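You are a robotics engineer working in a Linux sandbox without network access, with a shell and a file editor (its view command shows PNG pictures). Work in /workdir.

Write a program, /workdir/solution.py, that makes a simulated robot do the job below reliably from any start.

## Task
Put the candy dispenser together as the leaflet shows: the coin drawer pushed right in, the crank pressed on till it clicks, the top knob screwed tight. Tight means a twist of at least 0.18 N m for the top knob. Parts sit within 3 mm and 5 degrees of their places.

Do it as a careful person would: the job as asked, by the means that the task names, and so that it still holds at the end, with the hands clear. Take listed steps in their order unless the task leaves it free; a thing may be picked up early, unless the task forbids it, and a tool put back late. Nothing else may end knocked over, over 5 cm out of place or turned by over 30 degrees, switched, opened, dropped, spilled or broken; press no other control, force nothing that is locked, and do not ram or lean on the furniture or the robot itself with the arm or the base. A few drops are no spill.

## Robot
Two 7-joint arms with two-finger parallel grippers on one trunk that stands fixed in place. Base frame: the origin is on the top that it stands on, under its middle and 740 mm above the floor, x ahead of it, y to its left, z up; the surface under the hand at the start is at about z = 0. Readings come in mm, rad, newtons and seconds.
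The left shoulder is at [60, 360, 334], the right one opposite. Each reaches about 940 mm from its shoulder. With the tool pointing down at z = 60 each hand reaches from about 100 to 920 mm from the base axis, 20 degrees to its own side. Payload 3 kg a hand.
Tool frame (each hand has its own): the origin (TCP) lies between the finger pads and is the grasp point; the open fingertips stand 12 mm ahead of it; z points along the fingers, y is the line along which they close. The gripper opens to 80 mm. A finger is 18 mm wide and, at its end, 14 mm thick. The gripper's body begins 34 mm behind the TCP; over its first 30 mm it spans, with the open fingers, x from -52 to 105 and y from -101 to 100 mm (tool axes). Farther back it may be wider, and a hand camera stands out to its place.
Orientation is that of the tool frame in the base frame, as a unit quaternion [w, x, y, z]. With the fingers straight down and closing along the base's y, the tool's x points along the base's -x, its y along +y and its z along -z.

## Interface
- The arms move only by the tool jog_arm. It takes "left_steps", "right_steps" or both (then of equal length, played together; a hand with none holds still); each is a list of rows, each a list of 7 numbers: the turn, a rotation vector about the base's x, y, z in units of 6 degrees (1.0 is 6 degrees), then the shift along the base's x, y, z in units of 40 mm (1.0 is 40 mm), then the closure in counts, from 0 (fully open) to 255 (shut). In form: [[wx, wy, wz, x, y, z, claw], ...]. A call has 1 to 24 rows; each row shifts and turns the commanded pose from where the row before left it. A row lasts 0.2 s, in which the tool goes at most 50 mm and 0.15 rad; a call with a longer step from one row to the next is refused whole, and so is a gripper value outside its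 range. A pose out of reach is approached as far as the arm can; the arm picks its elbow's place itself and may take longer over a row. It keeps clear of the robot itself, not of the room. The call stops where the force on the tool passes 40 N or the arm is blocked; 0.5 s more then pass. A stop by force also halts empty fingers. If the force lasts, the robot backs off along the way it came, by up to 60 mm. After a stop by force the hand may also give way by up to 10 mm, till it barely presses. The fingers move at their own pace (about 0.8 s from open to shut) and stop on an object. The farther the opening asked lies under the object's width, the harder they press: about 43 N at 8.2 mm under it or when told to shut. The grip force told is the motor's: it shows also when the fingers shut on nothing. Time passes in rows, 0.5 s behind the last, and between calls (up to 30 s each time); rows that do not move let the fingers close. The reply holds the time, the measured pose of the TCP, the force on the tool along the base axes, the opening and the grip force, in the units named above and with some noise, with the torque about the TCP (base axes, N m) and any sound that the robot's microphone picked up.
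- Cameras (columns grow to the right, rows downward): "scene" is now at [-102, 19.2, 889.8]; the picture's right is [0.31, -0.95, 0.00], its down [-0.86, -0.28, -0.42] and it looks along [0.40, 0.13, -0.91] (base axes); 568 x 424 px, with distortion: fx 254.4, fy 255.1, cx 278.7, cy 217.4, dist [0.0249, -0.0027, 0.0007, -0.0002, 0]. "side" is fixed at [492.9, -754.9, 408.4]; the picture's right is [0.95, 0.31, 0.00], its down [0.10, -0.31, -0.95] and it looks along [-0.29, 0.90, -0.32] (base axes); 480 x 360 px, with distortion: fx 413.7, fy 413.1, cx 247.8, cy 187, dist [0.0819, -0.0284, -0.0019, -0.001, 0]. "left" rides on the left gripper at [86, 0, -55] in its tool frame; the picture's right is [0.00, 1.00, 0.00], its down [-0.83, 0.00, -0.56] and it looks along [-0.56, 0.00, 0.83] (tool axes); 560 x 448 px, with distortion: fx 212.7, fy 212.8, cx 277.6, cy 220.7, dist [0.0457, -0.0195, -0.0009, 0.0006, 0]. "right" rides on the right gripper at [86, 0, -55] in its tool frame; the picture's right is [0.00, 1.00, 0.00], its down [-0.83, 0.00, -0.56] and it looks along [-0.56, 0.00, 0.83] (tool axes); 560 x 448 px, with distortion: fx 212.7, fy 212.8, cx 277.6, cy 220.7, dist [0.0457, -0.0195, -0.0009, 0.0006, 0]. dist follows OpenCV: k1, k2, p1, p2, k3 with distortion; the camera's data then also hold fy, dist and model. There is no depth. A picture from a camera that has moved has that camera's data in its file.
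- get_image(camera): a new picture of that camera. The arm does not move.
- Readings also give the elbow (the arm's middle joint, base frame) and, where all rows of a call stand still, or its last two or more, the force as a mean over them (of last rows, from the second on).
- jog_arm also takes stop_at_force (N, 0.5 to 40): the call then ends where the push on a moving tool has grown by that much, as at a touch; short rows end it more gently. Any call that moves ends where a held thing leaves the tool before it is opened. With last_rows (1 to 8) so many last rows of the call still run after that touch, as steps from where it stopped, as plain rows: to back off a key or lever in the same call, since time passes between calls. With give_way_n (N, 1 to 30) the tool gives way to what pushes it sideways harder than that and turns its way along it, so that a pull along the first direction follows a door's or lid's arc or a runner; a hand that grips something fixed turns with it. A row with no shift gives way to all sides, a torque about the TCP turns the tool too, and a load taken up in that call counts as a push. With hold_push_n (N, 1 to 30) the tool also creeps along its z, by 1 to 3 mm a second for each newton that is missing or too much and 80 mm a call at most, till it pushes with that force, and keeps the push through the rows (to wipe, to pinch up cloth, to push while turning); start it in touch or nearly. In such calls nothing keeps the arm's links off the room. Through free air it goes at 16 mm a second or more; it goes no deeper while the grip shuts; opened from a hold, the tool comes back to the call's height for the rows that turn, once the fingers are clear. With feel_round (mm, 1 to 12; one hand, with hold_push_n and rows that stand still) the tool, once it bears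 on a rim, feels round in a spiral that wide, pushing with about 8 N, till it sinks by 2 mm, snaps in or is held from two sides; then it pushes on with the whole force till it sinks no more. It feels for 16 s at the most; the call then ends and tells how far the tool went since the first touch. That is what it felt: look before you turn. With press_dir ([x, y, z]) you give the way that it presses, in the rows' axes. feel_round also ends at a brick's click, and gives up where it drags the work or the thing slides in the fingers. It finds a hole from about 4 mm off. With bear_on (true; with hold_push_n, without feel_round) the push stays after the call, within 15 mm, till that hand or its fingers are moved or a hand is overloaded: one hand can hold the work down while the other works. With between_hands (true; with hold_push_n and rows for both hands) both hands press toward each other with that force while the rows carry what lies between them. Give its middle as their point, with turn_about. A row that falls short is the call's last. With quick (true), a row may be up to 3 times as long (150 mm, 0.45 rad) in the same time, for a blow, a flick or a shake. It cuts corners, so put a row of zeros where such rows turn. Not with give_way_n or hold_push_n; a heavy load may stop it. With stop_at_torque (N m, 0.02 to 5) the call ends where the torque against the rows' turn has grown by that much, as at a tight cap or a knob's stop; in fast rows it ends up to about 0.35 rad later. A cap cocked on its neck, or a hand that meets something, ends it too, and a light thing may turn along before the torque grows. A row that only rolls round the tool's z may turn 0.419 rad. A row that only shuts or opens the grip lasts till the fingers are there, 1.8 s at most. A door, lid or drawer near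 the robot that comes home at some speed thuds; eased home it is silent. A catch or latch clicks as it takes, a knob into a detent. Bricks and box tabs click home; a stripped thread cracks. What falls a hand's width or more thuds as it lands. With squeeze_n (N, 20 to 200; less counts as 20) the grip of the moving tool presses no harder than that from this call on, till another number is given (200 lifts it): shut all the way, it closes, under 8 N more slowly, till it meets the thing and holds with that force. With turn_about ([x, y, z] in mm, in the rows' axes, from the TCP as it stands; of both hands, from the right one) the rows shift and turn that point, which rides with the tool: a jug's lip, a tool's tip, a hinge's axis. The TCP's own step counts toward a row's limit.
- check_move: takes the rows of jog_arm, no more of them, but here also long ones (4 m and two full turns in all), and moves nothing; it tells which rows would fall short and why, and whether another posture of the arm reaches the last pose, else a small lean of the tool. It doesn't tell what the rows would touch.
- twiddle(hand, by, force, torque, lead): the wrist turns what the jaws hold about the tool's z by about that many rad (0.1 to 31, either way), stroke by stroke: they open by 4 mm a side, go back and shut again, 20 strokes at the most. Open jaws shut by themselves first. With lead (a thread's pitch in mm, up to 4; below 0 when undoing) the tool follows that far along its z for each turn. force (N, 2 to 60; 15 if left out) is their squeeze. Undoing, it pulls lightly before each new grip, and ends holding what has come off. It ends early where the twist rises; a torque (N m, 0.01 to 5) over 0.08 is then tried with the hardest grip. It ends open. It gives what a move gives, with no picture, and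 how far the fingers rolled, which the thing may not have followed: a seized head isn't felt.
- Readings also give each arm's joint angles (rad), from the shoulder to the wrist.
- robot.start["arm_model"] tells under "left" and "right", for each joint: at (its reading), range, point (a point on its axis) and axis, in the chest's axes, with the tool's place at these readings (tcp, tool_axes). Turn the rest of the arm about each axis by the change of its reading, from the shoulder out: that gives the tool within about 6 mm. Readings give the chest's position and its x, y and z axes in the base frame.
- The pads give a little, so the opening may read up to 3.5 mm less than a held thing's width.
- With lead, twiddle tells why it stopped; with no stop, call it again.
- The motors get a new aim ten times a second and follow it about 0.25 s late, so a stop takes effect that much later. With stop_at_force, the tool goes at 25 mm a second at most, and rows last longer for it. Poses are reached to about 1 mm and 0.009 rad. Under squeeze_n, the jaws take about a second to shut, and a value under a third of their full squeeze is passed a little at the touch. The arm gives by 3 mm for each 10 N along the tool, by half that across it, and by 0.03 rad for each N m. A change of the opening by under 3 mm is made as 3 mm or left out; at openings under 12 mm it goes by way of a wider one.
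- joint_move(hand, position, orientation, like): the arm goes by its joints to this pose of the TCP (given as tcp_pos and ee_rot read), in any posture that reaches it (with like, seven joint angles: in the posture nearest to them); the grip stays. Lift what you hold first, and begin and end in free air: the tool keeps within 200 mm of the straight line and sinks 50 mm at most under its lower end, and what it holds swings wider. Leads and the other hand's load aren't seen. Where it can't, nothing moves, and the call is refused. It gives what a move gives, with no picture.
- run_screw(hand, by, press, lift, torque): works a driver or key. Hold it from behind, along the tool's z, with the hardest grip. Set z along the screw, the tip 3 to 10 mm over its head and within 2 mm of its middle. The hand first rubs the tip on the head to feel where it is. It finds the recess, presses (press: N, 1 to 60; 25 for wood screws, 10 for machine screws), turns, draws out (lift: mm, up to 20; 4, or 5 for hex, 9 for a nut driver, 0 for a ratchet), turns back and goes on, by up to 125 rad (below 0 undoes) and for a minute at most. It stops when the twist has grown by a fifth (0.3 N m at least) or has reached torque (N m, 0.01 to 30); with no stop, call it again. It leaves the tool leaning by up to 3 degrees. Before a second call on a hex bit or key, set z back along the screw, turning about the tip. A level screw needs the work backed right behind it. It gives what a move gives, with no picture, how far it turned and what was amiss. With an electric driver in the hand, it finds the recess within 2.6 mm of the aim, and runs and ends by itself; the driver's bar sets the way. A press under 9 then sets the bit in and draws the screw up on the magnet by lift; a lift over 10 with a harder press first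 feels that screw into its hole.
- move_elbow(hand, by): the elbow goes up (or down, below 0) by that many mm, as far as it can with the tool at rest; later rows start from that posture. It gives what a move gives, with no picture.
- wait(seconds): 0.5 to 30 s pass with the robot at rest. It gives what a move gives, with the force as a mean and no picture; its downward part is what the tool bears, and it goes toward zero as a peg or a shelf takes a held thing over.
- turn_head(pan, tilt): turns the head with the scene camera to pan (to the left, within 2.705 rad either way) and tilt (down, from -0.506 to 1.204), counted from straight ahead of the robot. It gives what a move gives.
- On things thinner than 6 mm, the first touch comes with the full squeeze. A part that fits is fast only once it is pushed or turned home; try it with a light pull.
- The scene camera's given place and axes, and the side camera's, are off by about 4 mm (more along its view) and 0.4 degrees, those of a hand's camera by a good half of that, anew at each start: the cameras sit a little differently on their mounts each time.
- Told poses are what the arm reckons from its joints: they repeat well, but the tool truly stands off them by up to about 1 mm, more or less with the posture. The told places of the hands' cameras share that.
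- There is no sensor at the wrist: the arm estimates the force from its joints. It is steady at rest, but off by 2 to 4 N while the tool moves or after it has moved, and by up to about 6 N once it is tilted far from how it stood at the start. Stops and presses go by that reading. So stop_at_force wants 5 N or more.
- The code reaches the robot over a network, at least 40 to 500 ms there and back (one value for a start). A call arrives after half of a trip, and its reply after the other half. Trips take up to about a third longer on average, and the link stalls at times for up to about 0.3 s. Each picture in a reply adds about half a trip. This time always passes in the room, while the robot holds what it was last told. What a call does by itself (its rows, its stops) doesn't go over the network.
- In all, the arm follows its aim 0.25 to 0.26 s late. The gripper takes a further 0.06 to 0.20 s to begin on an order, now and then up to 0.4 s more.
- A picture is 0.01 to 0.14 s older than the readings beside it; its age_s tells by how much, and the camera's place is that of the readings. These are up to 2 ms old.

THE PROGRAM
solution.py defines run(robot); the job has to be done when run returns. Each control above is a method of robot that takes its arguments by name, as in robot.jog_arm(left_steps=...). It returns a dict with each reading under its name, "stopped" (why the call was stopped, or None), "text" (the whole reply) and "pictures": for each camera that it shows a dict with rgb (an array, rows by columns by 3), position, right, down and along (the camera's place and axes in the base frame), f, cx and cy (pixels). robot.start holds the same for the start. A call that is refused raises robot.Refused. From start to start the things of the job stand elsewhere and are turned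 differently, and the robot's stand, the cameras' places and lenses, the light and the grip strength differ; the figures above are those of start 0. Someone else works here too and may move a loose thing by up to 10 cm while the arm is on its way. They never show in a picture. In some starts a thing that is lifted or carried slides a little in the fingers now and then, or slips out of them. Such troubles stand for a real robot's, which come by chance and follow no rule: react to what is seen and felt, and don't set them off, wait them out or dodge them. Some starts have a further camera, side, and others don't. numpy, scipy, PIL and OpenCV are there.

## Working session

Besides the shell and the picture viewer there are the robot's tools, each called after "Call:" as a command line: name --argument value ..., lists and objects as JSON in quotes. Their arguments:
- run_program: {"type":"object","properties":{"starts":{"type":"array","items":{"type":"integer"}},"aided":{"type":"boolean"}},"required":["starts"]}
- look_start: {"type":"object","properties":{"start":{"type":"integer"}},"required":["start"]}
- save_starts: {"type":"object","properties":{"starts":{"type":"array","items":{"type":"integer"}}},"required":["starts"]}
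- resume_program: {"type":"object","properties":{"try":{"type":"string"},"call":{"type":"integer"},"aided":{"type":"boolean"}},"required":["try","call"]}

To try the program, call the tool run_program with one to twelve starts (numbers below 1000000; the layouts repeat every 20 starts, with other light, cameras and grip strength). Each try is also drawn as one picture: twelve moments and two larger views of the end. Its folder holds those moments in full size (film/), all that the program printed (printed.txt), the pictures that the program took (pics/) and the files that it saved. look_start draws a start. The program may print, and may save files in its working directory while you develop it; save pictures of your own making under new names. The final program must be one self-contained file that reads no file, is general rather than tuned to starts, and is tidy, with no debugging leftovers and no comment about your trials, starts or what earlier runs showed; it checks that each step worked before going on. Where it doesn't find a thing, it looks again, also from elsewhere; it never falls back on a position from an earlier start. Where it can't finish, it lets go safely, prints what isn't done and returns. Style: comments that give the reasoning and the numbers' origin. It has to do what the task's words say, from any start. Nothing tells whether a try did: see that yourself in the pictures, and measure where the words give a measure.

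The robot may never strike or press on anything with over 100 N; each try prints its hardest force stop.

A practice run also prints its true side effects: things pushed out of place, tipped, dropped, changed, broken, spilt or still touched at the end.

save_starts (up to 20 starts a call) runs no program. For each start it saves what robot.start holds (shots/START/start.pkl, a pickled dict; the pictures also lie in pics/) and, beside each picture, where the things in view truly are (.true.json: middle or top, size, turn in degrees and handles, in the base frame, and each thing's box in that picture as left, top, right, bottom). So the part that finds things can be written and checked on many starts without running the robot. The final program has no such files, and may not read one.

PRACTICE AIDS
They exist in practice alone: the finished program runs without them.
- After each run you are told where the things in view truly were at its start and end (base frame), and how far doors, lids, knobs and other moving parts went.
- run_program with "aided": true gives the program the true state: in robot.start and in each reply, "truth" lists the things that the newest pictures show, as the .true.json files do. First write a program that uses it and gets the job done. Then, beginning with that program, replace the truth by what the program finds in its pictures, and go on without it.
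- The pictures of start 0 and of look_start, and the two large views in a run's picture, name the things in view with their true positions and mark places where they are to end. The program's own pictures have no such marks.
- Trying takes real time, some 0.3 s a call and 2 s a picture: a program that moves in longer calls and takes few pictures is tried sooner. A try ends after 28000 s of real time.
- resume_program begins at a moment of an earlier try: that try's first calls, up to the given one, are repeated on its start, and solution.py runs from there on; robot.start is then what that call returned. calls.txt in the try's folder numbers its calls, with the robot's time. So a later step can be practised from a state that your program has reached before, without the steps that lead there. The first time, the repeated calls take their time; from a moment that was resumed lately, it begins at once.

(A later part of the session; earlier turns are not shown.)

```bash
cd /workdir && cat src/50_rig.py src/60_survey.py src/70_grips.py
```

```text
class Rig:
    """The robot, and what it knows of the table."""

    def __init__(self, robot):
        self.robot, self.reply = robot, robot.start
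        self.arms = [Arm(self, hand) for hand in HANDS]
        self.fixed = robot_blocks([arm.chain for arm in self.arms])
        self.shunned = shunned_balls([arm.chain for arm in self.arms])
        self.table = None   # the corners of its top
        self.places = {}    # the poses of the base, the leaflet and the loose parts
        self.built = []     # the parts that have been put on the base
        self.missing = {}   # things that must be found anew, should a step fail, and where to look first
        self.sounds = ""
        self.setbacks = 0   # in the present step
        self.random = np.random.default_rng(0)

    def call(self, name, **arguments):
        self.reply = getattr(self.robot, name)(**arguments)
        self.sounds += " ".join(line for line in self.reply["text"].splitlines() if line.startswith("heard"))
        for arm in self.arms:
            told = f"{arm.name} hand): the held thing left" in self.reply["text"]
            if arm.holds and (told or arm.gap < arm.width / 2):
                self.missing[arm.holds], arm.holds = arm.tool[:3, 3], None
                raise Trouble("it slipped out of the fingers")

    def clicked(self):
        return "snap" in self.sounds or "click" in self.sounds

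    def picture(self, camera):
        return self.robot.get_image(camera=camera)["pictures"][camera]

    def on_table(self, points, margin):
        return depth_within(self.table, points) > margin

    def base_blocks(self, frame):
        blocks = [block(frame, (48, 48), 9, 100), block(frame, radius=54, top=135), block(frame, radius=7, top=270),
                  block(frame, (12, 30), 2, 95, (74, 0))]   # the drawer's handle and the crank
        if "globe" in self.built:
            blocks += [block(frame, radius=62, top=205), block(frame, radius=47, top=245),
                       block(frame, radius=15, top=285)]
        return blocks

    def blocks_of(self, name):
        frame = self.places[name]
        if name == "base":
            return self.base_blocks(frame)
        if name == "leaflet":   # 420 x 193 x 265 mm; its face leans back from its front edge
            return [block(frame, (210, 96.5 - 14 * k), 0, 53 * (k + 1), (0, 14 * k)) for k in range(5)]
        balls = load_balls(name, frame)
        middle = (balls[:, :2].min(0) + balls[:, :2].max(0)) / 2
        radius = (np.linalg.norm(balls[:, :2] - middle, axis=1) + balls[:, 3]).max()
        return [block(pose([*middle, 0.0]), radius=radius, top=(balls[:, 2] + balls[:, 3]).max())]

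    def blocks(self, near=()):
        """What stands on the table, but for the things in `near`. Till the tall ones are found, they may be anywhere."""
        rows = [row for name in self.places if name not in near for row in self.blocks_of(name)]
        if "base" not in self.places or "leaflet" not in self.places:
            rows.append(block(pose([430.0, 0.0, 0.0]), (290, 750), 0, 270))
        return rows

    def plans(self, ways, arms=None, **options):
        """Plans for either arm, the best first. The other arm is taken to get out of the way as far as it can."""
        found = []
        for arm in arms or self.arms:
            shoulder = arm.other.chain.points[1]
            for plan in arm.plans(ways, other=(shoulder[None], np.array([75.0])), **options):
                centres, radii = arm.balls(plan.path)
                near = np.linalg.norm(centres - shoulder, axis=1) < radii + 230.0
                room = arm.other.room_from(arm.other.parkings, centres[near], radii[near]).max() if near.any() else 99.0
                plan.cost += max(45.0 - room, 0.0) ** 2 / 200.0
                found += [plan] * bool(room > 17.0)
        return sorted(found, key=lambda plan: plan.cost)

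    def make_room(self, arm, path):
        """Get the other arm out of the way of these postures; tells whether it is."""
        other, swept = arm.other, arm.balls(path)
        if other.room_from(other.joints[None], *swept)[0] < 60.0 and other.aloft:
            rooms = other.room_from(other.parkings, *swept)
            for k in np.argsort(5 * np.abs(other.parkings - other.joints).max(1) - np.minimum(rooms, 60.0))[:3]:
                if rooms[k] > 15.0 and other.travel(other.parkings[k]):
                    break
        return other.room_from(other.joints[None], *swept)[0] > 15.0

    def bring(self, arm, goal):
        """Bring an arm to a posture, if need be after the other has made room for its swing."""
        swing = arm.joints + np.linspace(0.0, 1.0, 12)[:, None] * (goal - arm.joints)
        return arm.travel(goal) or (self.make_room(arm, swing) and arm.travel(goal))

    def begin(self, plans):
        """Bring an arm to the beginning of the best of the plans that can be carried out.

        After a setback the choice is shaken up, so that the same thing is not tried over and over.
        """
        plans = sorted(plans, key=lambda plan: plan.cost + 0.7 * self.setbacks * self.random.random())
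        for plan in itertools.islice((plan for plan in plans if not plan.arm.is_barred(plan.path)), 10):
            if self.make_room(plan.arm, plan.path) and self.bring(plan.arm, plan.path[0]) and plan.arm.can_follow(plan.way):
                return plan
            log("barred", plan.arm.name, plan.way[-1][:3, 3], plan.path[0], dump=plan)  #DBG
            plan.arm.barred.append(plan.path[-1])
        raise Trouble("no arm can get there")

    def park(self, arm):
        return any(arm.travel(arm.parkings[k]) for k in np.argsort(np.abs(arm.parkings - arm.joints).max(1))[:3])


# ---------------------------------------------------------------------------
# Looking over the table
# ---------------------------------------------------------------------------

EYE_HEIGHT = 445.0   # from here a hand's camera covers about 900 x 550 mm, at 2 mm a pixel
FIRST_VIEWS = ((380.0, -470.0), (380.0, 470.0), (380.0, 150.0), (380.0, -150.0))
FURTHER_VIEWS = ((230.0, -190.0), (230.0, 190.0), (560.0, 300.0), (560.0, -300.0), (200.0, 600.0), (200.0, -600.0))


def title_of(name):
    return PARTS[name].title if name in PARTS else name


def view_from(rig, place, heading=math.pi, height=EYE_HEIGHT):
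    """A picture straight down from above `place`, clearest towards `heading`; None if no arm gets there."""
    eye = np.array([*place[:2], height])
    offsets = np.array([0, 1, -1, 2, -2, 3, -3, 4, -4, 6]) * 30 * DEG
    tools = [tool_pose([0.0, 0.0, 0.0], heading + offset, 34 * DEG) for offset in offsets]   # the camera's own slant
    tools = [shifted(tool, eye - (tool @ MOUNT)[:3, 3]) for tool in tools]
    plans = rig.plans([[overhead(tool), tool] for tool in tools],
                      [arm for arm in rig.arms if not arm.holds], gap=80.0, load=NO_LOAD, blocks=rig.blocks())
    for plan in plans:
        plan.cost += 0.6 * abs(offsets[plan.index]) + 0.002 * np.linalg.norm((plan.arm.chain.points[1] - eye)[:2])
    try:
        plan = rig.begin(plans)
    except Trouble:
        return None
    arm = plan.arm
    if np.linalg.norm((arm.other.tool[:3, 3] - eye)[:2]) < 480.0:
        rig.park(arm.other)
    arm.grip(80.0)
    arm.advance(plan.way[1], rest=2)
    view = arm.look()
    arm.back_off()
    return view


def square_up(rig, views, guess):
    """The base's pose from a rough place, but for which of its sides is the front."""
    if "dome" in rig.built:   # by then its turn no longer matters
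        return fit(views, topped_edges, pose(guess[:3, 3], rig.places["base"][:3, :3]), [8.0, 8.0, 0.0, 0.0, 0.0, 0.0])
    fits = [fit(views, square_edges, pose(guess[:3, 3], spin(angle * DEG)), [15.0, 15.0, 0.0, 0.0, 0.0, 0.2],
                reach=(14, 9, 6, 4, 2.5, 1.5, 1.5)) for angle in (0, 22, 45, 67)]
    return max(fits, key=lambda found: found.support)


def redness(views, side):
    """How red that side of the base is where the front has its chrome plate; None if it does not show."""
    points = carry(side, [(57.0, y, z) for y in range(-20, 21, 5) for z in range(42, 86, 5)])
    red = seen = 0.0
    for view in views:
        pixels = view.pixels(points)
        weight = np.maximum(unit(view.eye - points) @ side[:3, 0] - 0.1, 0.0) * view.inside(pixels) * ~view.hidden(points)
        red += (weight * view.sample(pixels[None], colour_kinds(view)["red"])[0]).mean()
        seen += weight.mean()
    return red / seen if seen > 0.05 else None


def find_front(rig, views):
    """Turn the base's frame to its front, the one side that is not red. Sides that do not show are looked at."""
    sides = [rig.places["base"] @ twin for twin in spins(4)]
    looked = []
    while True:
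        reds = [redness(views, side) for side in sides]
        unseen = [k for k, red in enumerate(reds) if red is None]
        fronts = [k for k, red in enumerate(reds) if red is not None and red < 0.5] or unseen
        log("front", reds)  #DBG
        if len(fronts) == 1:
            rig.places["base"] = sides[fronts[0]]
            return
        # The side away from the robot is the easier one to get before.
        left = sorted(set(fronts) - set(looked), key=lambda k: -sides[k][0, 0])
        if not left:
            raise Trouble("the base's front does not show")
        looked.append(left[0])
        view = view_from(rig, carry(sides[left[0]], 190.0 * AHEAD), bearing(-sides[left[0]][:3, 0]))
        views = views + [view] * (view is not None)


def middle_of(name, frame):
    return load_balls(name, frame)[:, :3].mean(0) * [1.0, 1.0, 0.0]


def locate(rig, views, names, jostled=(), bounds=WORKSPACE):
    """Note the places of those things that show clearly. Gives the best guesses for the others.

    The `jostled` parts are looked for near their known places only, which they keep unless they show elsewhere.
    """
    maps = Maps(views, bounds)
    maps.hide(rig.fixed)
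    if rig.table is None:
        rig.table = maps.table()
    sought = [name for name in PATTERNS if name in names or name in jostled]
    maps.hide([row for name in rig.places if name not in sought for row in rig.blocks_of(name)])
    allowed = rig.on_table(maps.cells, 10.0) & (room_left(maps.cells[..., None, :], np.zeros(1), rig.fixed) > 15.0)
    doubts = {}
    for name in sought:
        covered = name == "base" and "wheel" in rig.built
        near = name in names or np.linalg.norm(maps.cells - middle_of(name, rig.places[name]), axis=-1) < 80.0
        found = maps.find([TOPPED if "dome" in rig.built else STACKED] if covered else PATTERNS[name], allowed & near)
        log("find", name, found.support, at=(name, found.frame))  #DBG
        if found.support < CLEAR[name] and name in names:
            doubts[name] = found.frame
            continue
        if name in names or found.support >= CLEAR[name] and has_moved(name, rig.places[name], found.frame):
            rig.places[name] = square_up(rig, views, found.frame).frame if name == "base" else found.frame
        maps.hide(rig.blocks_of(name))
    return doubts


def search(rig, names, first, jostled=()):
    """Find these things from above the places `first`; then from above the best guesses, and from all over the table."""
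    views, visited, missing = [], [], list(names)
    further = [place for place in FIRST_VIEWS + FURTHER_VIEWS if place not in first]
    next_places = list(first)
    while missing:
        if not next_places:
            raise Trouble(f"the {title_of(missing[0])} is not to be found")
        visited += next_places
        views += [view for view in (view_from(rig, place) for place in next_places) if view]
        doubts = locate(rig, views, missing, jostled) if views else dict.fromkeys(missing)
        missing = list(doubts)
        guesses = [tuple(frame[:2, 3]) for frame in doubts.values() if frame is not None and len(visited) < 16]
        guesses = [place for place in guesses if min(math.dist(place, other) for other in visited) > 70.0]
        next_places, further = (guesses[:1], further) if guesses else (further[:2], further[2:])
    if "base" in names and "dome" not in rig.built:
        find_front(rig, views)


def fit_globe(views, middle):
    """The globe's pose near that place, whichever way it lies; None if it does not show."""
    # On its foot, the middle of its sphere is 47 mm high; on any other side, 58 to 60 mm.
    standing, lying = (best_fit(views, lambda eye, up: ball(np.zeros(3), GLOBE_RADIUS, eye, DARK), pose(middle + height * UP),
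                                [8.0, 8.0, 0.7, 0.0, 0.0, 0.0], reach=(14, 9, 6, 4, 2.5, 1.5)) for height in (47.2, 59.0))
    axes = [spin(heading) @ turn(tilt * ASIDE) for tilt in np.arange(30, 181, 10) * DEG
            for heading in np.linspace(0.0, 2 * math.pi, max(1, round(36 * math.sin(tilt))), endpoint=False)]
    fits = [fit(views, fallen_globe_edges, lying.frame @ pose(rotation=axis), [0.0, 0.0, 0.0, 0.05, 0.05, 0.0], (4,), 5.0)
            for axis in axes]
    fits = [fit(views, fallen_globe_edges, found.frame, [1.0, 1.0, 1.0, 0.1, 0.1, 0.0], (4, 2.5, 1.5, 1.5), 5.0)
            for found in [standing, *sorted(fits, key=lambda found: -found.support)[:20]]]
    best = max(fits, key=lambda found: found.support)
    log("axis", len(views), standing.support, lying.support, fits[0].support, sorted({(round(f.support, 2), round(tilt_of(f.frame) / DEG / 5) * 5, round(bearing(f.frame[:3, 2]) / DEG / 5) * 5) for f in fits})[::-1][:6])  #DBG
    if max(standing.support, lying.support) < 0.2:
        return None
    if best is fits[0]:
        return pose(best.frame[:3, 3] * [1.0, 1.0, 0.0])
    return tipped_globe(best.frame[:3, 3], bearing(best.frame[:3, 2]), tilt_of(best.frame))


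def measure_globe(rig):
    """Look at the globe from close by all round: after a fall it may lie on any side."""
    middle = middle_of("globe", rig.places["globe"])
    views = [view_from(rig, middle - 95.0 * level(heading), heading, 275.0) for heading in np.arange(4) * 90 * DEG]
    frame = fit_globe([view for view in views if view], middle)
    if frame is None:
        raise Trouble("the globe does not show from close by")
    rig.places["globe"] = frame
    log("globe", round(tilt_of(frame) / DEG), _S["T"].get("globe", {}).get("tilt"), at=("globe", frame))  #DBG


def find_again(rig, name):
    """Find a thing anew, and the parts that it may have knocked against. Repeated setbacks call for more views."""
    place = rig.missing[name][:2]
    jostled = [other for other in rig.places
               if other in PARTS and other != name and math.dist(rig.places[other][:2, 3], place) < 350.0]
    search(rig, [name], [tuple(place), *FIRST_VIEWS * (rig.setbacks % 3 == 0 < rig.setbacks)], jostled)
    if name == "globe":
        measure_globe(rig)
    del rig.missing[name]


def has_moved(name, before, now):
    """Whether two poses of a part differ by more than those found by its pattern do."""
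    distance = math.dist(middle_of(name, before), middle_of(name, now))
    if name == "globe":   # being clear, it shows only vaguely
        return distance > 26.0
    return distance > 14.0 or all(apart(before @ twin, now)[1] > 0.35 for twin in PARTS[name].twins)


def check_place(rig, view, name):
    """See that neither the part has been moved, nor a tall one into the hand's way. Tells whether the part shows."""
    bounds = rig.places[name][:2, 3] + np.array([[-190.0], [190.0]])
    near = [other for other in {name, "globe"} & set(rig.places) if apart(rig.places[other], rig.places[name])[0] < 300.0]
    before = dict(rig.places)
    doubts = locate(rig, [view], near, bounds=bounds)
    moved = [other for other in near if has_moved(other, before[other], rig.places[other])]
    rig.places = before | {other: rig.places[other] for other in moved}
    if moved:
        raise Trouble(f"the {title_of(moved[0])} has been moved")
    return name not in doubts


def measure_base(rig, views):
    """The base's pose from close views."""
    edges, turns = (topped_edges, 0.0) if "dome" in rig.built else (base_edges, 0.1)
    spread, reach = [5.0, 5.0, 0.7, 0.0, 0.0, turns], (9, 6, 4, 2.5, 1.5, 1.5)
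    found = fit(views, edges, rig.places["base"], spread, reach)
    if found.support < 0.45:
        found = best_fit(views, edges, rig.places["base"], spread, apart_by=7.0, reach=reach)
    log("base", found.support, found.count, at=("base", found.frame))  #DBG
    if found.support < 0.25 or found.count < 40:
        rig.missing["base"] = rig.places["base"][:3, 3]
        raise Trouble("the base is not where it was")
    rig.places["base"] = shifted(found.frame, -found.frame[2, 3] * UP)   # its height is known better than it is seen
    return rig.places["base"]


def survey(rig):
    """Find out where the hands' cameras truly sit, and where everything is."""
    for arm in rig.arms:
        arm.mount = true_mount(rig.reply["pictures"][arm.name], arm.gap).frame
    for arm in rig.arms:
        arm.follow(shifted(overhead(arm.tool), 70.0 * UP))
    search(rig, list(PATTERNS), FIRST_VIEWS)


# ---------------------------------------------------------------------------
# How each part is held, and the way that it takes to its seat
# ---------------------------------------------------------------------------

HOVER = 65.0   # mm over a grip from which the hand's camera has the whole part in view
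ROD_OPENING = 44.0
THREADED = ("wheel", "guard", "dome", "knob")   # these have a hub, whose bore leaves the rod 0.3 mm a side
LEANS = (-33 * DEG, 53 * DEG)   # beyond these, the camera or the hand's back meets the table
NECK_OUT_OF_REACH = 100 * DEG   # the tilt from which the globe overhangs its neck


class Grip:
    """The tool's pose in the part's frame, the opening to come with, and the width between the pads."""

    def __init__(self, tool, opening, width, cost=0.0):
        self.tool, self.opening, self.width, self.cost = tool, opening, width, cost


def over(point, floor, heading, lean):
    """A tool pose above `point` whose fingers' lowest corner (9 x 12.3 mm from the TCP) is at height `floor`."""
    return tool_pose([*point, floor + 12.3 * math.cos(lean) + 9.0 * abs(math.sin(lean))], heading, lean)


def crank_grips(frame):
    """Across the ends of its bar, so that the pads line it up. The leans are those that it has on the pin."""
    grips, middle = [], carry(frame, 21.3 * AHEAD)
    for twin in PARTS["crank"].twins:
        for lean in (33, 41, 60):
            tool = frame @ twin @ tool_pose([0.0, 0.0, 0.0], math.pi, lean * DEG)
            if tool[2, 2] < 0.0 and LEANS[0] < math.asin(tool[2, 0]) < LEANS[1]:
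                tool = over(middle[:2], max(middle[2] - 11.0, 1.2), bearing(tool[:3, 0]), math.asin(tool[2, 0]))
                grips.append(Grip(inverse(frame) @ tool, 70.0, 46.0))
    return grips


def round_grips(name, leans):
    """Rings are taken by their wall: they are wider than the jaws open, and the gasket would squash."""
    radius, floor, opening, width = {
        "wheel": (0.0, 10.5, 50.0, 22.0), "guard": (0.0, 4.0, 50.0, 22.0), "gasket": (44.5, 1.2, 32.0, 7.0),
        "globe": (0.0, 99.4, 80.0, 66.0), "ring": (37.6, 4.0, 30.0, 6.0), "dome": (0.0, 16.5, 56.0, 27.0),
        "knob": (0.0, 8.0, 56.0, 27.0)}[name]
    headings = (-90, 90) if radius else range(0, 120, 15) if name in ("wheel", "guard") else (0,)
    # The globe's neck is only 6 mm high, and a leaning finger touches it with a corner.
    grips = [Grip(over((radius, 0.0), floor, heading * DEG, lean * DEG), opening, width, abs(lean) / 12.0 * (name == "globe"))
             for heading in headings for lean in leans]
    if len(leans) > 1 and name in THREADED:
        # Close to an obstacle, a hub can be had with more lean, a little higher up, by the pads' lowest corners.
        grips += [Grip(over(-short * level(heading * DEG)[:2], max(floor, least), heading * DEG, lean * DEG), opening, width, 1.5)
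                  for heading in headings for lean, short, least in ((-38, 0.0, 12.5), (57, 5.0, 8.5))]
    return grips


def seating_grips(name, frame):
    """The grips with which the part, lying at `frame`, can be brought to its seat.

    The rod is longer than the fingers. With a lean of over 45 degrees it passes between the
    hand's body and its camera, so whatever has to go far down the rod is held that way.
    """
    if name == "drawer":
        return [Grip(over((19.0, 0.0), 1.8, math.pi, 45 * DEG), 44.0, 15.0)]
    if name == "crank":
        return crank_grips(frame)
    return round_grips(name, (47,) if name in ("wheel", "guard", "gasket") else (0,))


def fetching_grips(name, frame, leans):
    """The grips that are good enough to move the part to another place on the table."""
    if name == "drawer":     # by its handle, across its tray, or by its back wall
        holds = [((17.0, 0.0), 1.8, 0, 44.0, 15.0), ((-20.0, 0.0), 3.0, 0, 80.0, 58.0), ((-53.0, 0.0), 6.0, 90, 24.0, 3.0)]
    elif name == "crank":    # by the ends of its bar, or across one of them
        middle, _, height = carry(resting(frame), 21.3 * AHEAD)
        holds = [((middle, 0.0), max(height - 9.0, 1.2), 0, 70.0, 46.0)]
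        holds += [((middle, side * 19.0), max(height - 9.0, 1.2), 90, 40.0, 13.0) for side in (-1, 1)]
    elif is_tipped(name, frame):   # by its neck, which alone can stand it up, or else by the 7 mm high wall of its foot
        by_foot = [Grip(pose(rotation=turn(math.pi * AHEAD)) @ over((38.3, 0.0), -6.0, side * 90 * DEG, lean * DEG), 26.0, 5.0,
                        6.0 + abs(lean) / 40.0) for side in (-1, 1) for lean in leans]
        return by_foot + round_grips(name, leans) * (tilt_of(frame) < NECK_OUT_OF_REACH)
    else:
        return round_grips(name, leans)
    to_part = inverse(resting(frame))
    return [Grip(to_part @ over(point, floor, (heading + side) * DEG, lean * DEG), opening, width, cost=0.4 * k)
            for k, (point, floor, heading, opening, width) in enumerate(holds) for side in (0, 180) for lean in leans
            # Fingers on the drawer's handle must not lean over its front plate.
            if not (name == "drawer" and k == 0 and lean * math.cos(side * DEG) > 16)]


def resting(frame):
    """The same height and tilt, but at the origin, with the y axis (which is level) along y."""
    return pose(frame[2, 3] * UP, spin(math.pi / 2 - bearing(frame[:3, 1])) @ frame[:3, :3])


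# How high over its seat a part is let go: where the rod would reach the hand, or a finger the base.
LET_GO = {"wheel": 72.0, "guard": 56.0, "gasket": 2.5, "globe": 0.0, "ring": 3.0, "dome": 0.0, "knob": 0.0}


def route(name):
    """The part's poses in the base's frame, from where it waits while the base is measured to where it is let go."""
    seat = PARTS[name].seat
    if name == "drawer":   # it passes the crank's pin by 8 mm; the hand's back would meet the base on the last 22 mm
        return [shifted(seat, [76.0, 0.0, 35.0]), shifted(seat, [76.0, 0.0, -seat[2, 3]]),
                shifted(seat, 60.0 * AHEAD), shifted(seat, 22.0 * AHEAD)]
    if name == "crank":
        return [shifted(seat, 50.0 * AHEAD), shifted(seat, 16.0 * AHEAD), seat]
    return [shifted(seat, (ROD_TOP + 20.0 - seat[2, 3]) * UP), shifted(seat, LET_GO[name] * UP)]


def pick_ways(name, frame, held):
    """Straight down to a grip or, for a leaning hand, also along its fingers, under what overhangs."""
    tool, load = frame @ inverse(held), load_balls(name, held)
    hover, back = shifted(tool, HOVER * UP), tool @ pose(-170.0 * UP)
    straight = [overhead(hover, load), overhead(hover, load), hover, tool]
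    slanting = [overhead(back, load), back, tool @ pose(-HOVER * UP), tool]
    if is_tipped(name, frame):   # on any other way, a finger would hook it by its opening
        return [slanting]
    return [straight, slanting] if tool[2, 2] > -0.95 else [straight]


def lookouts(tool, base):
    """Two poses beside `tool` from which the camera sees the rod past the load, from ways 90 degrees apart."""
    camera = tool @ MOUNT
    ahead = level(bearing(camera[:3, 2]))
    shift = (base[:3, 3] - camera[:3, 3]) * [1.0, 1.0, 0.0] - 50.0 * ahead
    return [shifted(tool, shift + side * 52.0 * np.cross(UP, ahead)) for side in (-1, 1)]


def rod_tools(base, leans):
    """Tool poses on the rod. At this height its end stays 12 mm short of the hand's body."""
    return [tool_pose(carry(base, 246.0 * UP), heading * DEG, lean * DEG)
            for heading in range(0, 360, 30) for lean in leans]


def pushing_tool(base, out):
    """The pose at which the shut fingertips touch the drawer's handle while it is `out` mm short of home."""
    return base @ shifted(PARTS["drawer"].seat, (22.6 + out) * AHEAD) @ seating_grips("drawer", None)[0].tool


def seat_way(name, base, twin, held):
    """The tool's way when it holds the part at `held` and sets it turned by `twin`."""
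    tools = [base @ stop @ twin @ inverse(held) for stop in route(name)]
    load = load_balls(name, held)
    if name in ("drawer", "crank"):   # the drawer hides the base from above, unless it is tipped aside
        lookout = tools[0] @ pose(rotation=turn(-32 * DEG * ASIDE * (name == "drawer")))
        return [overhead(lookout, load), overhead(tools[0], load), *tools]
    tools = lookouts(tools[0], base) + tools
    return [overhead(tools[0], load), *tools]
```

```bash
cd /workdir && cat src/75_plans.py src/77_station.py src/80_steps.py
```

```text
# ---------------------------------------------------------------------------
# Choosing the arm, the grip and, where need be, a better place for a part
# ---------------------------------------------------------------------------

def grouped(grips):
    """The grips that come with the same opening, so that they can be planned together."""
    return [[grip for grip in grips if grip.opening == opening] for opening in {grip.opening for grip in grips}]


def pick_plans(rig, name, frame, grips, arms=None):
    """Plans that come down on the part at `frame`, the best first. Each tells its grip."""
    twins = [pose()] if name == "crank" else PARTS[name].twins
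    found = []
    for group in grouped(grips):
        offers = [(way, grip) for grip in group for twin in twins for way in pick_ways(name, frame @ twin, inverse(grip.tool))]
        for plan in rig.plans([way for way, _ in offers], arms, gap=group[0].opening, load=NO_LOAD,
                              blocks=rig.blocks((name,))):
            plan.grip = offers[plan.index][1]
            plan.cost += plan.grip.cost
            found.append(plan)
    return sorted(found, key=lambda plan: plan.cost)


def grasping_plans(rig, name, enough=0.0):
    """Plans that get hold of the part in any way. Further leans are tried till one costs less than `enough`."""
    frame, found = rig.places[name], []
    for leans in ((0,), (-27, -14, 15, 30, 42, 51), (-32, -21, -7, 7, 22, 36, 46)):
        found += pick_plans(rig, name, frame, fetching_grips(name, frame, leans))
        if found and min(plan.cost for plan in found) < (enough if len(leans) == 1 else 4.0):
            break
    return sorted(found, key=lambda plan: plan.cost)


def holding_plans(rig, work, base):
    """Plans for the other arm to take the rod while the arm of `work` is on the last stretch of its way."""
    worker = work.arm.balls(work.path[-3:])
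    ways = [[overhead(tool @ pose(-60.0 * UP)), tool @ pose(-60.0 * UP), tool] for tool in rod_tools(base, (-25, 0, 30))]
    return work.arm.other.plans(ways, ROD_OPENING, NO_LOAD, rig.blocks(("base", "crank")), worker, rig.base_blocks(base))


def seat_plans(rig, name, base, held, width, arms=None):
    """Plans that bring the part, held at `held`, to its seat. Each tells how the part is turned there."""
    twins = PARTS[name].twins
    found = rig.plans([seat_way(name, base, twin, held) for twin in twins], arms, gap=width + 16.0,
                      load=load_balls(name, held), blocks=rig.blocks((name, "base")), tall=rig.base_blocks(base))
    for plan in found:
        plan.twin = twins[plan.index]
    if name == "crank":
        found = [plan for arm in rig.arms for plan in [plan for plan in found if plan.arm is arm][:3]]
        for plan in found:
            plan.cost += min((hold.cost for hold in holding_plans(rig, plan, base)), default=math.inf)
        found = sorted((plan for plan in found if plan.cost < math.inf), key=lambda plan: plan.cost)
    return found


def seating_costs(rig, name, frame, base):
    """What it costs to seat the part, for each pair of an arm and a grip that can do it."""
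    costs = {}
    for grip in seating_grips(name, frame):
        for plan in seat_plans(rig, name, base, inverse(grip.tool), grip.width)[::-1]:
            costs[plan.arm, grip] = plan.cost
    return costs


def direct_plans(rig, name, frame, costs):
    """Plans that pick the part up at `frame` such that it can be seated without a change of grip."""
    found = []
    for arm in rig.arms:
        for plan in pick_plans(rig, name, frame, [grip for user, grip in costs if user is arm], [arm]):
            plan.cost += costs[arm, plan.grip]
            found.append(plan)
    return sorted(found, key=lambda plan: plan.cost)


def free_spots(rig, name, near, reserved):
    """Places on the table with room round them and within easy reach, the best first."""
    spots = np.array([(x, y, 0.0) for x in range(170, 620, 30) for y in range(-540, 541, 30)])
    spots = spots[rig.on_table(spots, 90.0)]
    blocks = rig.blocks((name,)) + rig.fixed + list(reserved)
    size = np.max(np.linalg.norm(PARTS[name].balls[:, :2], axis=1) + PARTS[name].balls[:, 3])
    for_part = room_left(spots[:, None] + 5 * UP, np.array([size]), blocks)
    for_hand = room_left(spots[:, None] + 90 * UP, np.zeros(1), blocks, enough=190.0)
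    reach = np.min([np.linalg.norm((spots - arm.chain.points[1])[:, :2], axis=1) for arm in rig.arms], 0)
    merit = (np.minimum(for_part, 50.0) + 0.6 * np.minimum(for_hand, 190.0) - 0.5 * np.maximum(400.0 - reach, 0.0)
             - 0.04 * np.linalg.norm(spots[:, :2] - near[:2], axis=1))
    chosen = []
    for k in np.argsort(-merit):
        if for_part[k] > 18.0 and all(np.linalg.norm(spots[k] - spot) > 65.0 for spot in chosen):
            chosen.append(spots[k])
    return chosen[:14]


def turns_on_table(name, frame, spot):
    """The poses in which the part can be laid down at that spot: as it lies now but turned, the globe more upright."""
    if is_tipped(name, frame):
        return [pose(spot)] + [tipped_globe(spot, heading * DEG, tilt * DEG) for heading in range(0, 360, 60) for tilt in (63, 84)]
    count = 12 if name in ("drawer", "crank") else 1
    return [shifted(twin @ resting(frame), spot) for twin in spins(count)]


def fetch_plans(rig, name, base, reserved):
    """Plans that pick the part up to lay it where a direct plan works. Each tells that pose."""
    frame, picks = rig.places[name], {}
    costs = seating_costs(rig, name, frame, base)
    for plan in grasping_plans(rig, name) if costs else []:
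        picks.setdefault((plan.arm, plan.grip), plan)
    picks = [plan for arm in rig.arms for plan in [plan for plan in picks.values() if plan.arm is arm][:4]]
    found = []
    for tried, spot in enumerate(free_spots(rig, name, frame[:3, 3], reserved) if picks else []):
        for goal in turns_on_table(name, frame, spot):
            if is_tipped(name, goal):   # from there it has yet to be stood up by its neck
                onward = [6.0 + tilt_of(goal) + plan.cost for plan in pick_plans(rig, name, goal, round_grips(name, (42,)))]
            else:
                onward = [plan.cost for plan in direct_plans(rig, name, goal, costs)]
            for pick in picks if onward else []:
                for plan in pick_plans(rig, name, goal, [pick.grip], [pick.arm])[:1]:
                    option = Plan(pick.arm, pick.index, pick.way, pick.path, pick.cost + plan.cost + onward[0])
                    option.grip, option.goal = pick.grip, goal
                    found.append(option)
        if found and (tried > 4 or min(plan.cost for plan in found) < min(pick.cost for pick in picks) + 1.0 + 0.7 * tried):
            break
    return sorted(found, key=lambda plan: plan.cost)


# ---------------------------------------------------------------------------
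# Where the base is worked on
# ---------------------------------------------------------------------------

BASE_RADIUS = 80.0   # to its corners
BASE_LIFT = 8.0      # it is carried so low that a slip does no harm


class Station:
    """A pose for the base, and the parts that must be moved out of the way first."""

    def __init__(self, frame, hindering, cost):
        self.frame, self.hindering, self.cost = frame, hindering, cost

    def reserved(self, rig):
        """The room that the base needs on its way there, and the hand and wrist before its front."""
        way = [between(rig.places["base"], self.frame, share) for share in np.linspace(0.0, 1.0, 8)]
        return ([block(frame, radius=BASE_RADIUS + 10.0, top=30.0) for frame in way] + rig.base_blocks(self.frame)
                + [block(self.frame, (150, 150), 0, 30.0, (210, 0))])


def picking_cost(rig, name):
    """What it costs to get hold of the part at all. Mostly an upright hand will do."""
    return min((plan.cost for plan in grasping_plans(rig, name, enough=1.5)), default=math.inf)


def working_cost(rig, base, hindering=()):
    """How awkward the work is with the base at that pose; infinite if some of it cannot be done."""
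    present, cost = rig.places, 0.0
    rig.places = {name: frame for name, frame in present.items() if name not in hindering} | {"base": base}
    try:
        # The gasket goes deepest down the rod and the globe is the bulkiest: where they can be seated, all can.
        for name in ("drawer", "crank", "gasket", "globe"):
            if name in present and cost < math.inf:
                cost += min(seating_costs(rig, name, present[name], base).values(), default=math.inf)
        for name, frame in rig.places.items():
            if name in PARTS and apart(frame, base)[0] < 230.0 and cost < math.inf:
                cost += 0.3 * picking_cost(rig, name)
    finally:
        rig.places = present
    return cost


def stations(rig):
    """Stations at which a hand can get before the base's front, the most promising first."""
    present = rig.places["base"][:3, 3]
    spots = np.array([present] + [(x, y, 0.0) for x in range(210, 600, 25) for y in range(-500, 501, 25)])
    spots = spots[rig.on_table(spots, 130.0) & (np.linalg.norm(spots - present, axis=1) < 420.0)]
    ways = present + np.linspace(0.0, 1.0, 16)[:, None] * (spots[:, None] - present)
    frames = np.array([[shifted(twin, spot) for twin in spins(24)] for spot in spots])
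    held = inverse(seating_grips("drawer", None)[0].tool)
    tools, load = frames @ route("drawer")[1] @ inverse(held), load_balls("drawer", held)

    def in_the_way(blocks, of_hand=True):
        room = room_left(ways[:, :, None], np.array([BASE_RADIUS]), blocks)
        # The base may stand close to a thing where it is, so long as it moves away from it.
        blocked = (room < np.minimum(room[:, :1] - 1.0, 10.0)).any(1) | (room[:, -1] < 15.0)
        return blocked[:, None] | (of_hand & (rig.arms[0].hand_room(tools, 32.0, load, blocks) < 8.0))

    fixed = rig.blocks(("base", *PARTS))
    costs = np.where(in_the_way(fixed + rig.fixed) | ~rig.on_table(tools[..., :3, 3], 20.0), math.inf,
                     np.linalg.norm(spots - present, axis=1)[:, None] / 200.0)
    hinders = {name: in_the_way(rig.blocks_of(name), name != "drawer") for name in rig.places if name in PARTS}
    for name, hindered in hinders.items():
        costs[hindered] += (6.0 if name == "globe" else 2.0) + 0.3 * picking_cost(rig, name)   # a dropped globe rolls away
    order = [k for k in zip(*np.unravel_index(np.argsort(costs, None), costs.shape)) if costs[k] < math.inf]
    found = {}
    for first in range(0, len(order), 300):
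        batch = order[first:first + 300]
        if len(found) > 60 and costs[batch[0]] > sorted(found.values())[30]:
            break
        for plan in rig.plans([[tools[k]] for k in batch], gap=32.0, load=load, blocks=fixed):
            found.setdefault(batch[plan.index], costs[batch[plan.index]] + 3.0 * plan.cost)
    return [Station(frames[k], [name for name in hinders if hinders[name][k]], costs[k])
            for k in sorted(found, key=found.get)]


def carrying_plans(rig, goal):
    """Plans that take the base by its rod and set it down at `goal`."""
    present, ways = rig.places["base"], []
    for tool in rod_tools(present, (0,)):
        end = goal @ inverse(present) @ tool
        ways.append([overhead(tool), tool, shifted(tool, BASE_LIFT * UP), shifted(end, BASE_LIFT * UP), end, overhead(end)])
    return rig.plans(ways, gap=ROD_OPENING, load=NO_LOAD, blocks=rig.blocks(("base",)))


def best_station(rig, content):
    """The best station; None if the work costs less than `content` where the base is, or nothing is better."""
    least, best, tried = working_cost(rig, rig.places["base"]), None, []
    log("here", least)  #DBG
    for station in stations(rig) if least > content else []:
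        if any(np.all(np.less(apart(station.frame, other), (40.0, 0.3))) for other in tried):
            continue
        tried.append(station.frame)
        plans = carrying_plans(rig, station.frame)
        cost = station.cost + plans[0].cost + working_cost(rig, station.frame, station.hindering) if plans else math.inf
        log("station", station.frame[:2, 3], round(bearing(station.frame[:3, 0]) / DEG), station.hindering, round(station.cost, 1), round(cost, 1))  #DBG
        if cost + 1.0 < least:
            least, best = cost + 1.0, station
        if least < 5.0 + 0.6 * len(tried):
            break
    if least == math.inf:
        raise Trouble("there is no place for the base at which the hands can work")
    return best


# ---------------------------------------------------------------------------
# Taking a part, laying it down, and moving the base
# ---------------------------------------------------------------------------

def measure_lying(name, views, guess):
    """The pose of a part on the table: only its place and its turn about the upright are open."""
    rest, edges = resting(guess), PARTS[name].edges
    to_part = inverse(rest)
    turns = 0.2 if len(PARTS[name].twins) < 24 else 0.0
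    found = best_fit(views, lambda eye, up: edges(carry(to_part, eye), rest[2, :3]).placed(rest), guess @ to_part,
                     [6.0, 6.0, 0.02, 0.0, 0.0, turns], reach=(9, 6, 4, 2.5, 1.5, 1.5))
    return Fit(found.frame @ rest, found.support, found.count)


def measure_held(arm, view):
    """Where the part sits in the hand. Between flat pads it can slide along them and turn about their line."""
    edges, held, to_part = PARTS[arm.holds].edges, arm.held, inverse(arm.held)

    def shape(eye, up):
        return edges(carry(to_part, eye), to_part[:3, :3] @ up).placed(held)

    spread = [1.5, 0.3, 1.5, 0.01, 0.03, 0.01]
    found = fit([view], shape, view.tool, spread, reach=(4, 2.5, 1.5, 1.5))
    starts = [(x, 0.0, z, 0.0, swing, 0.0) for x, z, swing in (
        (4, 0, 0), (-4, 0, 0), (0, 4, 0), (0, -3, 0), (0, 8, 0), (0, 0, 0.15), (0, 0, -0.15), (0, 0, 0.35), (0, 0, -0.35))]
    slid = max((fit([view], shape, nudged(view.tool, np.array(start)), 3 * np.array(spread)) for start in starts),
               key=lambda other: other.support)
    log("in hand", arm.holds, arm.gap, *[(round(f.support, 2), f.count, (inverse(view.tool) @ f.frame)[:3, 3], turn_vector((inverse(view.tool) @ f.frame)[:3, :3]) / DEG) for f in (found, slid)], at=(arm.holds, view.tool @ held))  #DBG
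    if slid.support > found.support + (0.3 if arm.holds == "crank" else 0.15):   # its chrome shows few true edges
        found = slid
    frame = found.frame @ held
    if arm.holds in ("wheel", "guard"):   # a round hub can also roll between them
        frame = fit([view], edges, frame, [0.3, 0.3, 0.3, 0.0, 0.0, 0.2], reach=(9, 6, 4, 2.5, 1.5, 1.5)).frame
    return inverse(view.tool) @ frame


def check_grip(arm, view):
    """Follow a small slide of the part in the fingers; after a large one, its way must be planned anew."""
    held, arm.held = arm.held, measure_held(arm, view)
    if any(np.greater(apart(held, arm.held), (6.0, 0.1))):
        raise Trouble("it slid in the fingers")


def come_down(arm, tool, back=UP):
    """Go on to a pose against the way `back`, the last stretch by feel; gives how far short of it something was met."""
    arm.advance(shifted(tool, 26.0 * unit(back)), pace=1.5 * SLOW, rest=1)
    arm.way_back.insert(0, arm.tool)
    short = arm.creep(tool, force=8.0, pace=2.5)
    if not short and not arm.holds and apart(arm.tool, tool)[0] > 0.7:
        arm.settle(tool)
    return short


def shut_on(rig, arm, name, grip, tool):
    """Shut the jaws on a part for which `tool` is the exact pose.

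    They line it up between them, so the hand's small error counts only along the pads.
    """
    error = inverse(arm.tool) @ tool
    arm.held = pose(error[:3, 3] * [1.0, 0.0, 1.0], turn(turn_vector(error[:3, :3]) * ASIDE)) @ inverse(grip.tool)
    if not arm.seize(name, grip.width):
        arm.grip(grip.opening)   # as they came, so that nothing stays wedged between them
        raise Trouble("the jaws did not shut on it")
    del rig.places[name], rig.missing[name]


def look_closely(rig, arm, name):
    """The part's pose as seen from just before the grip. A tipped globe has just been measured from all round."""
    if is_tipped(name, rig.places[name]):
        return rig.places[name]
    view = arm.look()
    found = measure_lying(name, [view], rig.places[name])
    log("lying", name, found.support, found.count, at=(name, found.frame))  #DBG
    # Dark edges in shadow show badly, so the pattern has a say too; but it cannot tell whether the globe stands.
    if found.support < 0.35 and (name == "globe" and not rig.setbacks or not check_place(rig, view, name)):
        raise Trouble("it is not where it was")
    return found.frame


def take(rig, name, plans):
    """Pick the part up by the best of the plans, after a close look. Gives that plan."""
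    rig.missing[name] = middle_of(name, rig.places[name])
    plan = rig.begin(plans)
    arm, (top, above, hover, tool) = plan.arm, plan.way
    log("take", name, arm.name, "lean", round(math.asin(tool[2, 0]) / DEG), "cost", plan.cost)  #DBG
    arm.set_gap(plan.grip.opening)
    arm.follow(top, rest=2)
    check_place(rig, arm.look(), name)
    arm.advance(above)
    arm.advance(hover, rest=2)
    frame = look_closely(rig, arm, name)
    back, tool = (hover - tool)[:3, 3], frame @ inverse(rig.places[name]) @ tool
    rig.places[name] = arm.came_from = frame
    if come_down(arm, tool, back) > 1.0:
        raise Trouble("a finger met something on the way down")
    shut_on(rig, arm, name, plan.grip, tool)
    arm.back_off()
    return plan


def lay_down(rig, arm, goals):
    """Lay what the hand holds on the table, at the first of these poses that it can get to."""
    name = arm.holds
    twins = [pose()] if name == "crank" else PARTS[name].twins
    offers = (rig.plans([way for twin in twins for way in pick_ways(name, goal @ twin, arm.held)], [arm],
                        gap=arm.gap + 20.0, load=NO_LOAD, blocks=rig.blocks()) for goal in goals)
    _, above, hover, tool = rig.begin(next(filter(None, offers), [])).way
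    arm.advance(above)
    arm.advance(hover)
    rolls = is_tipped(name, arm.came_from)   # so it must not be dragged, and has to be found anew
    if come_down(arm, shifted(tool, 0.5 * UP), UP if rolls else (hover - tool)[:3, 3]) > 14.0:
        raise Trouble("something lies where it was to be laid down")
    rig.places[name] = tool @ arm.held
    log("laid", name, round(tilt_of(rig.places[name]) / DEG), "lean", round(math.asin(tool[2, 0]) / DEG), "short", apart(arm.tool, tool)[0], at=(name, rig.places[name]))  #DBG
    if rolls:
        rig.missing[name] = middle_of(name, rig.places[name])
        del arm.way_back[0]   # the way out leads along the fingers
    arm.release()
    arm.back_off()


def put_back(rig, arm):
    """Lay what the hand holds where it came from, or else on any free spot."""
    name, frame = arm.holds, arm.came_from
    spots = free_spots(rig, name, frame[:3, 3], Station(rig.places["base"], [], 0.0).reserved(rig))
    goals = [goal for spot in spots for goal in turns_on_table(name, frame, spot)]
    lay_down(rig, arm, [frame] * (rig.setbacks < 3) + goals)


def move_part(rig, name, base, reserved=()):
    """Lay the part where it can be picked up with a grip that seats it. Neighbours that hem it in go first."""
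    frame = rig.places[name]
    distances = {other: apart(rig.places[other], frame)[0] for other in rig.places if other in PARTS and other != name}
    neighbours = sorted((other for other in distances if distances[other] < 200.0), key=distances.get)
    plans = fetch_plans(rig, name, base, reserved)
    while neighbours and not plans:
        other = neighbours.pop(0)
        aside = fetch_plans(rig, other, base, [*reserved, block(frame, radius=150.0, top=30.0)])
        if aside:
            plan = take(rig, other, aside)
            lay_down(rig, plan.arm, [plan.goal])
            plans = fetch_plans(rig, name, base, reserved)
    plan = take(rig, name, plans)
    lay_down(rig, plan.arm, [plan.goal])


def pick_up(rig, name):
    """Take the part with a grip that can seat it. Gives the arm."""
    for _ in range(3):
        costs = seating_costs(rig, name, rig.places[name], rig.places["base"])
        plans = direct_plans(rig, name, rig.places[name], costs)
        if plans:
            return take(rig, name, plans).arm
        if costs:
            move_part(rig, name, rig.places["base"])
        else:
            place_base(rig)
    raise Trouble("no grip on it would bring it to its seat")


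def carry_base(rig, goal):
    """Take the base by its rod and set it down at `goal`."""
    plan = rig.begin(carrying_plans(rig, goal))
    arm, (top, tool, lifted, arrived, end, above_end), planned = plan.arm, plan.way, rig.places["base"]
    arm.set_gap(ROD_OPENING)
    arm.follow(top, rest=2)
    shift = (measure_base(rig, [arm.look()]) - planned)[:3, 3]
    rig.missing["base"] = planned[:3, 3]
    come_down(arm, shifted(tool, shift))
    if not arm.seize("base", 6.0):
        raise Trouble("the jaws did not shut on the base's rod")
    arm.way_back, rig.missing["base"] = [], goal[:3, 3]
    arm.settle(shifted(lifted, shift), pace=SLOW / 2)   # the arm gives under its weight
    arm.follow(arrived, pace=1.5 * SLOW, rest=1)
    arm.follow(end, pace=CREEP)
    rig.places["base"] = goal
    arm.release()
    arm.back_off()
    find_again(rig, "base")   # it may have turned in the grip


def place_base(rig):
    """See that the base stands where the hands can get at its front and over its rod."""
    for content in (5.0, 9.0, 14.0):
        station = best_station(rig, content)
        if station is None:
            return
        for name in station.hindering:
            move_part(rig, name, station.frame, station.reserved(rig))
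        if any(np.greater(apart(station.frame, rig.places["base"]), (10.0, 0.1))):
            carry_base(rig, station.frame)
```

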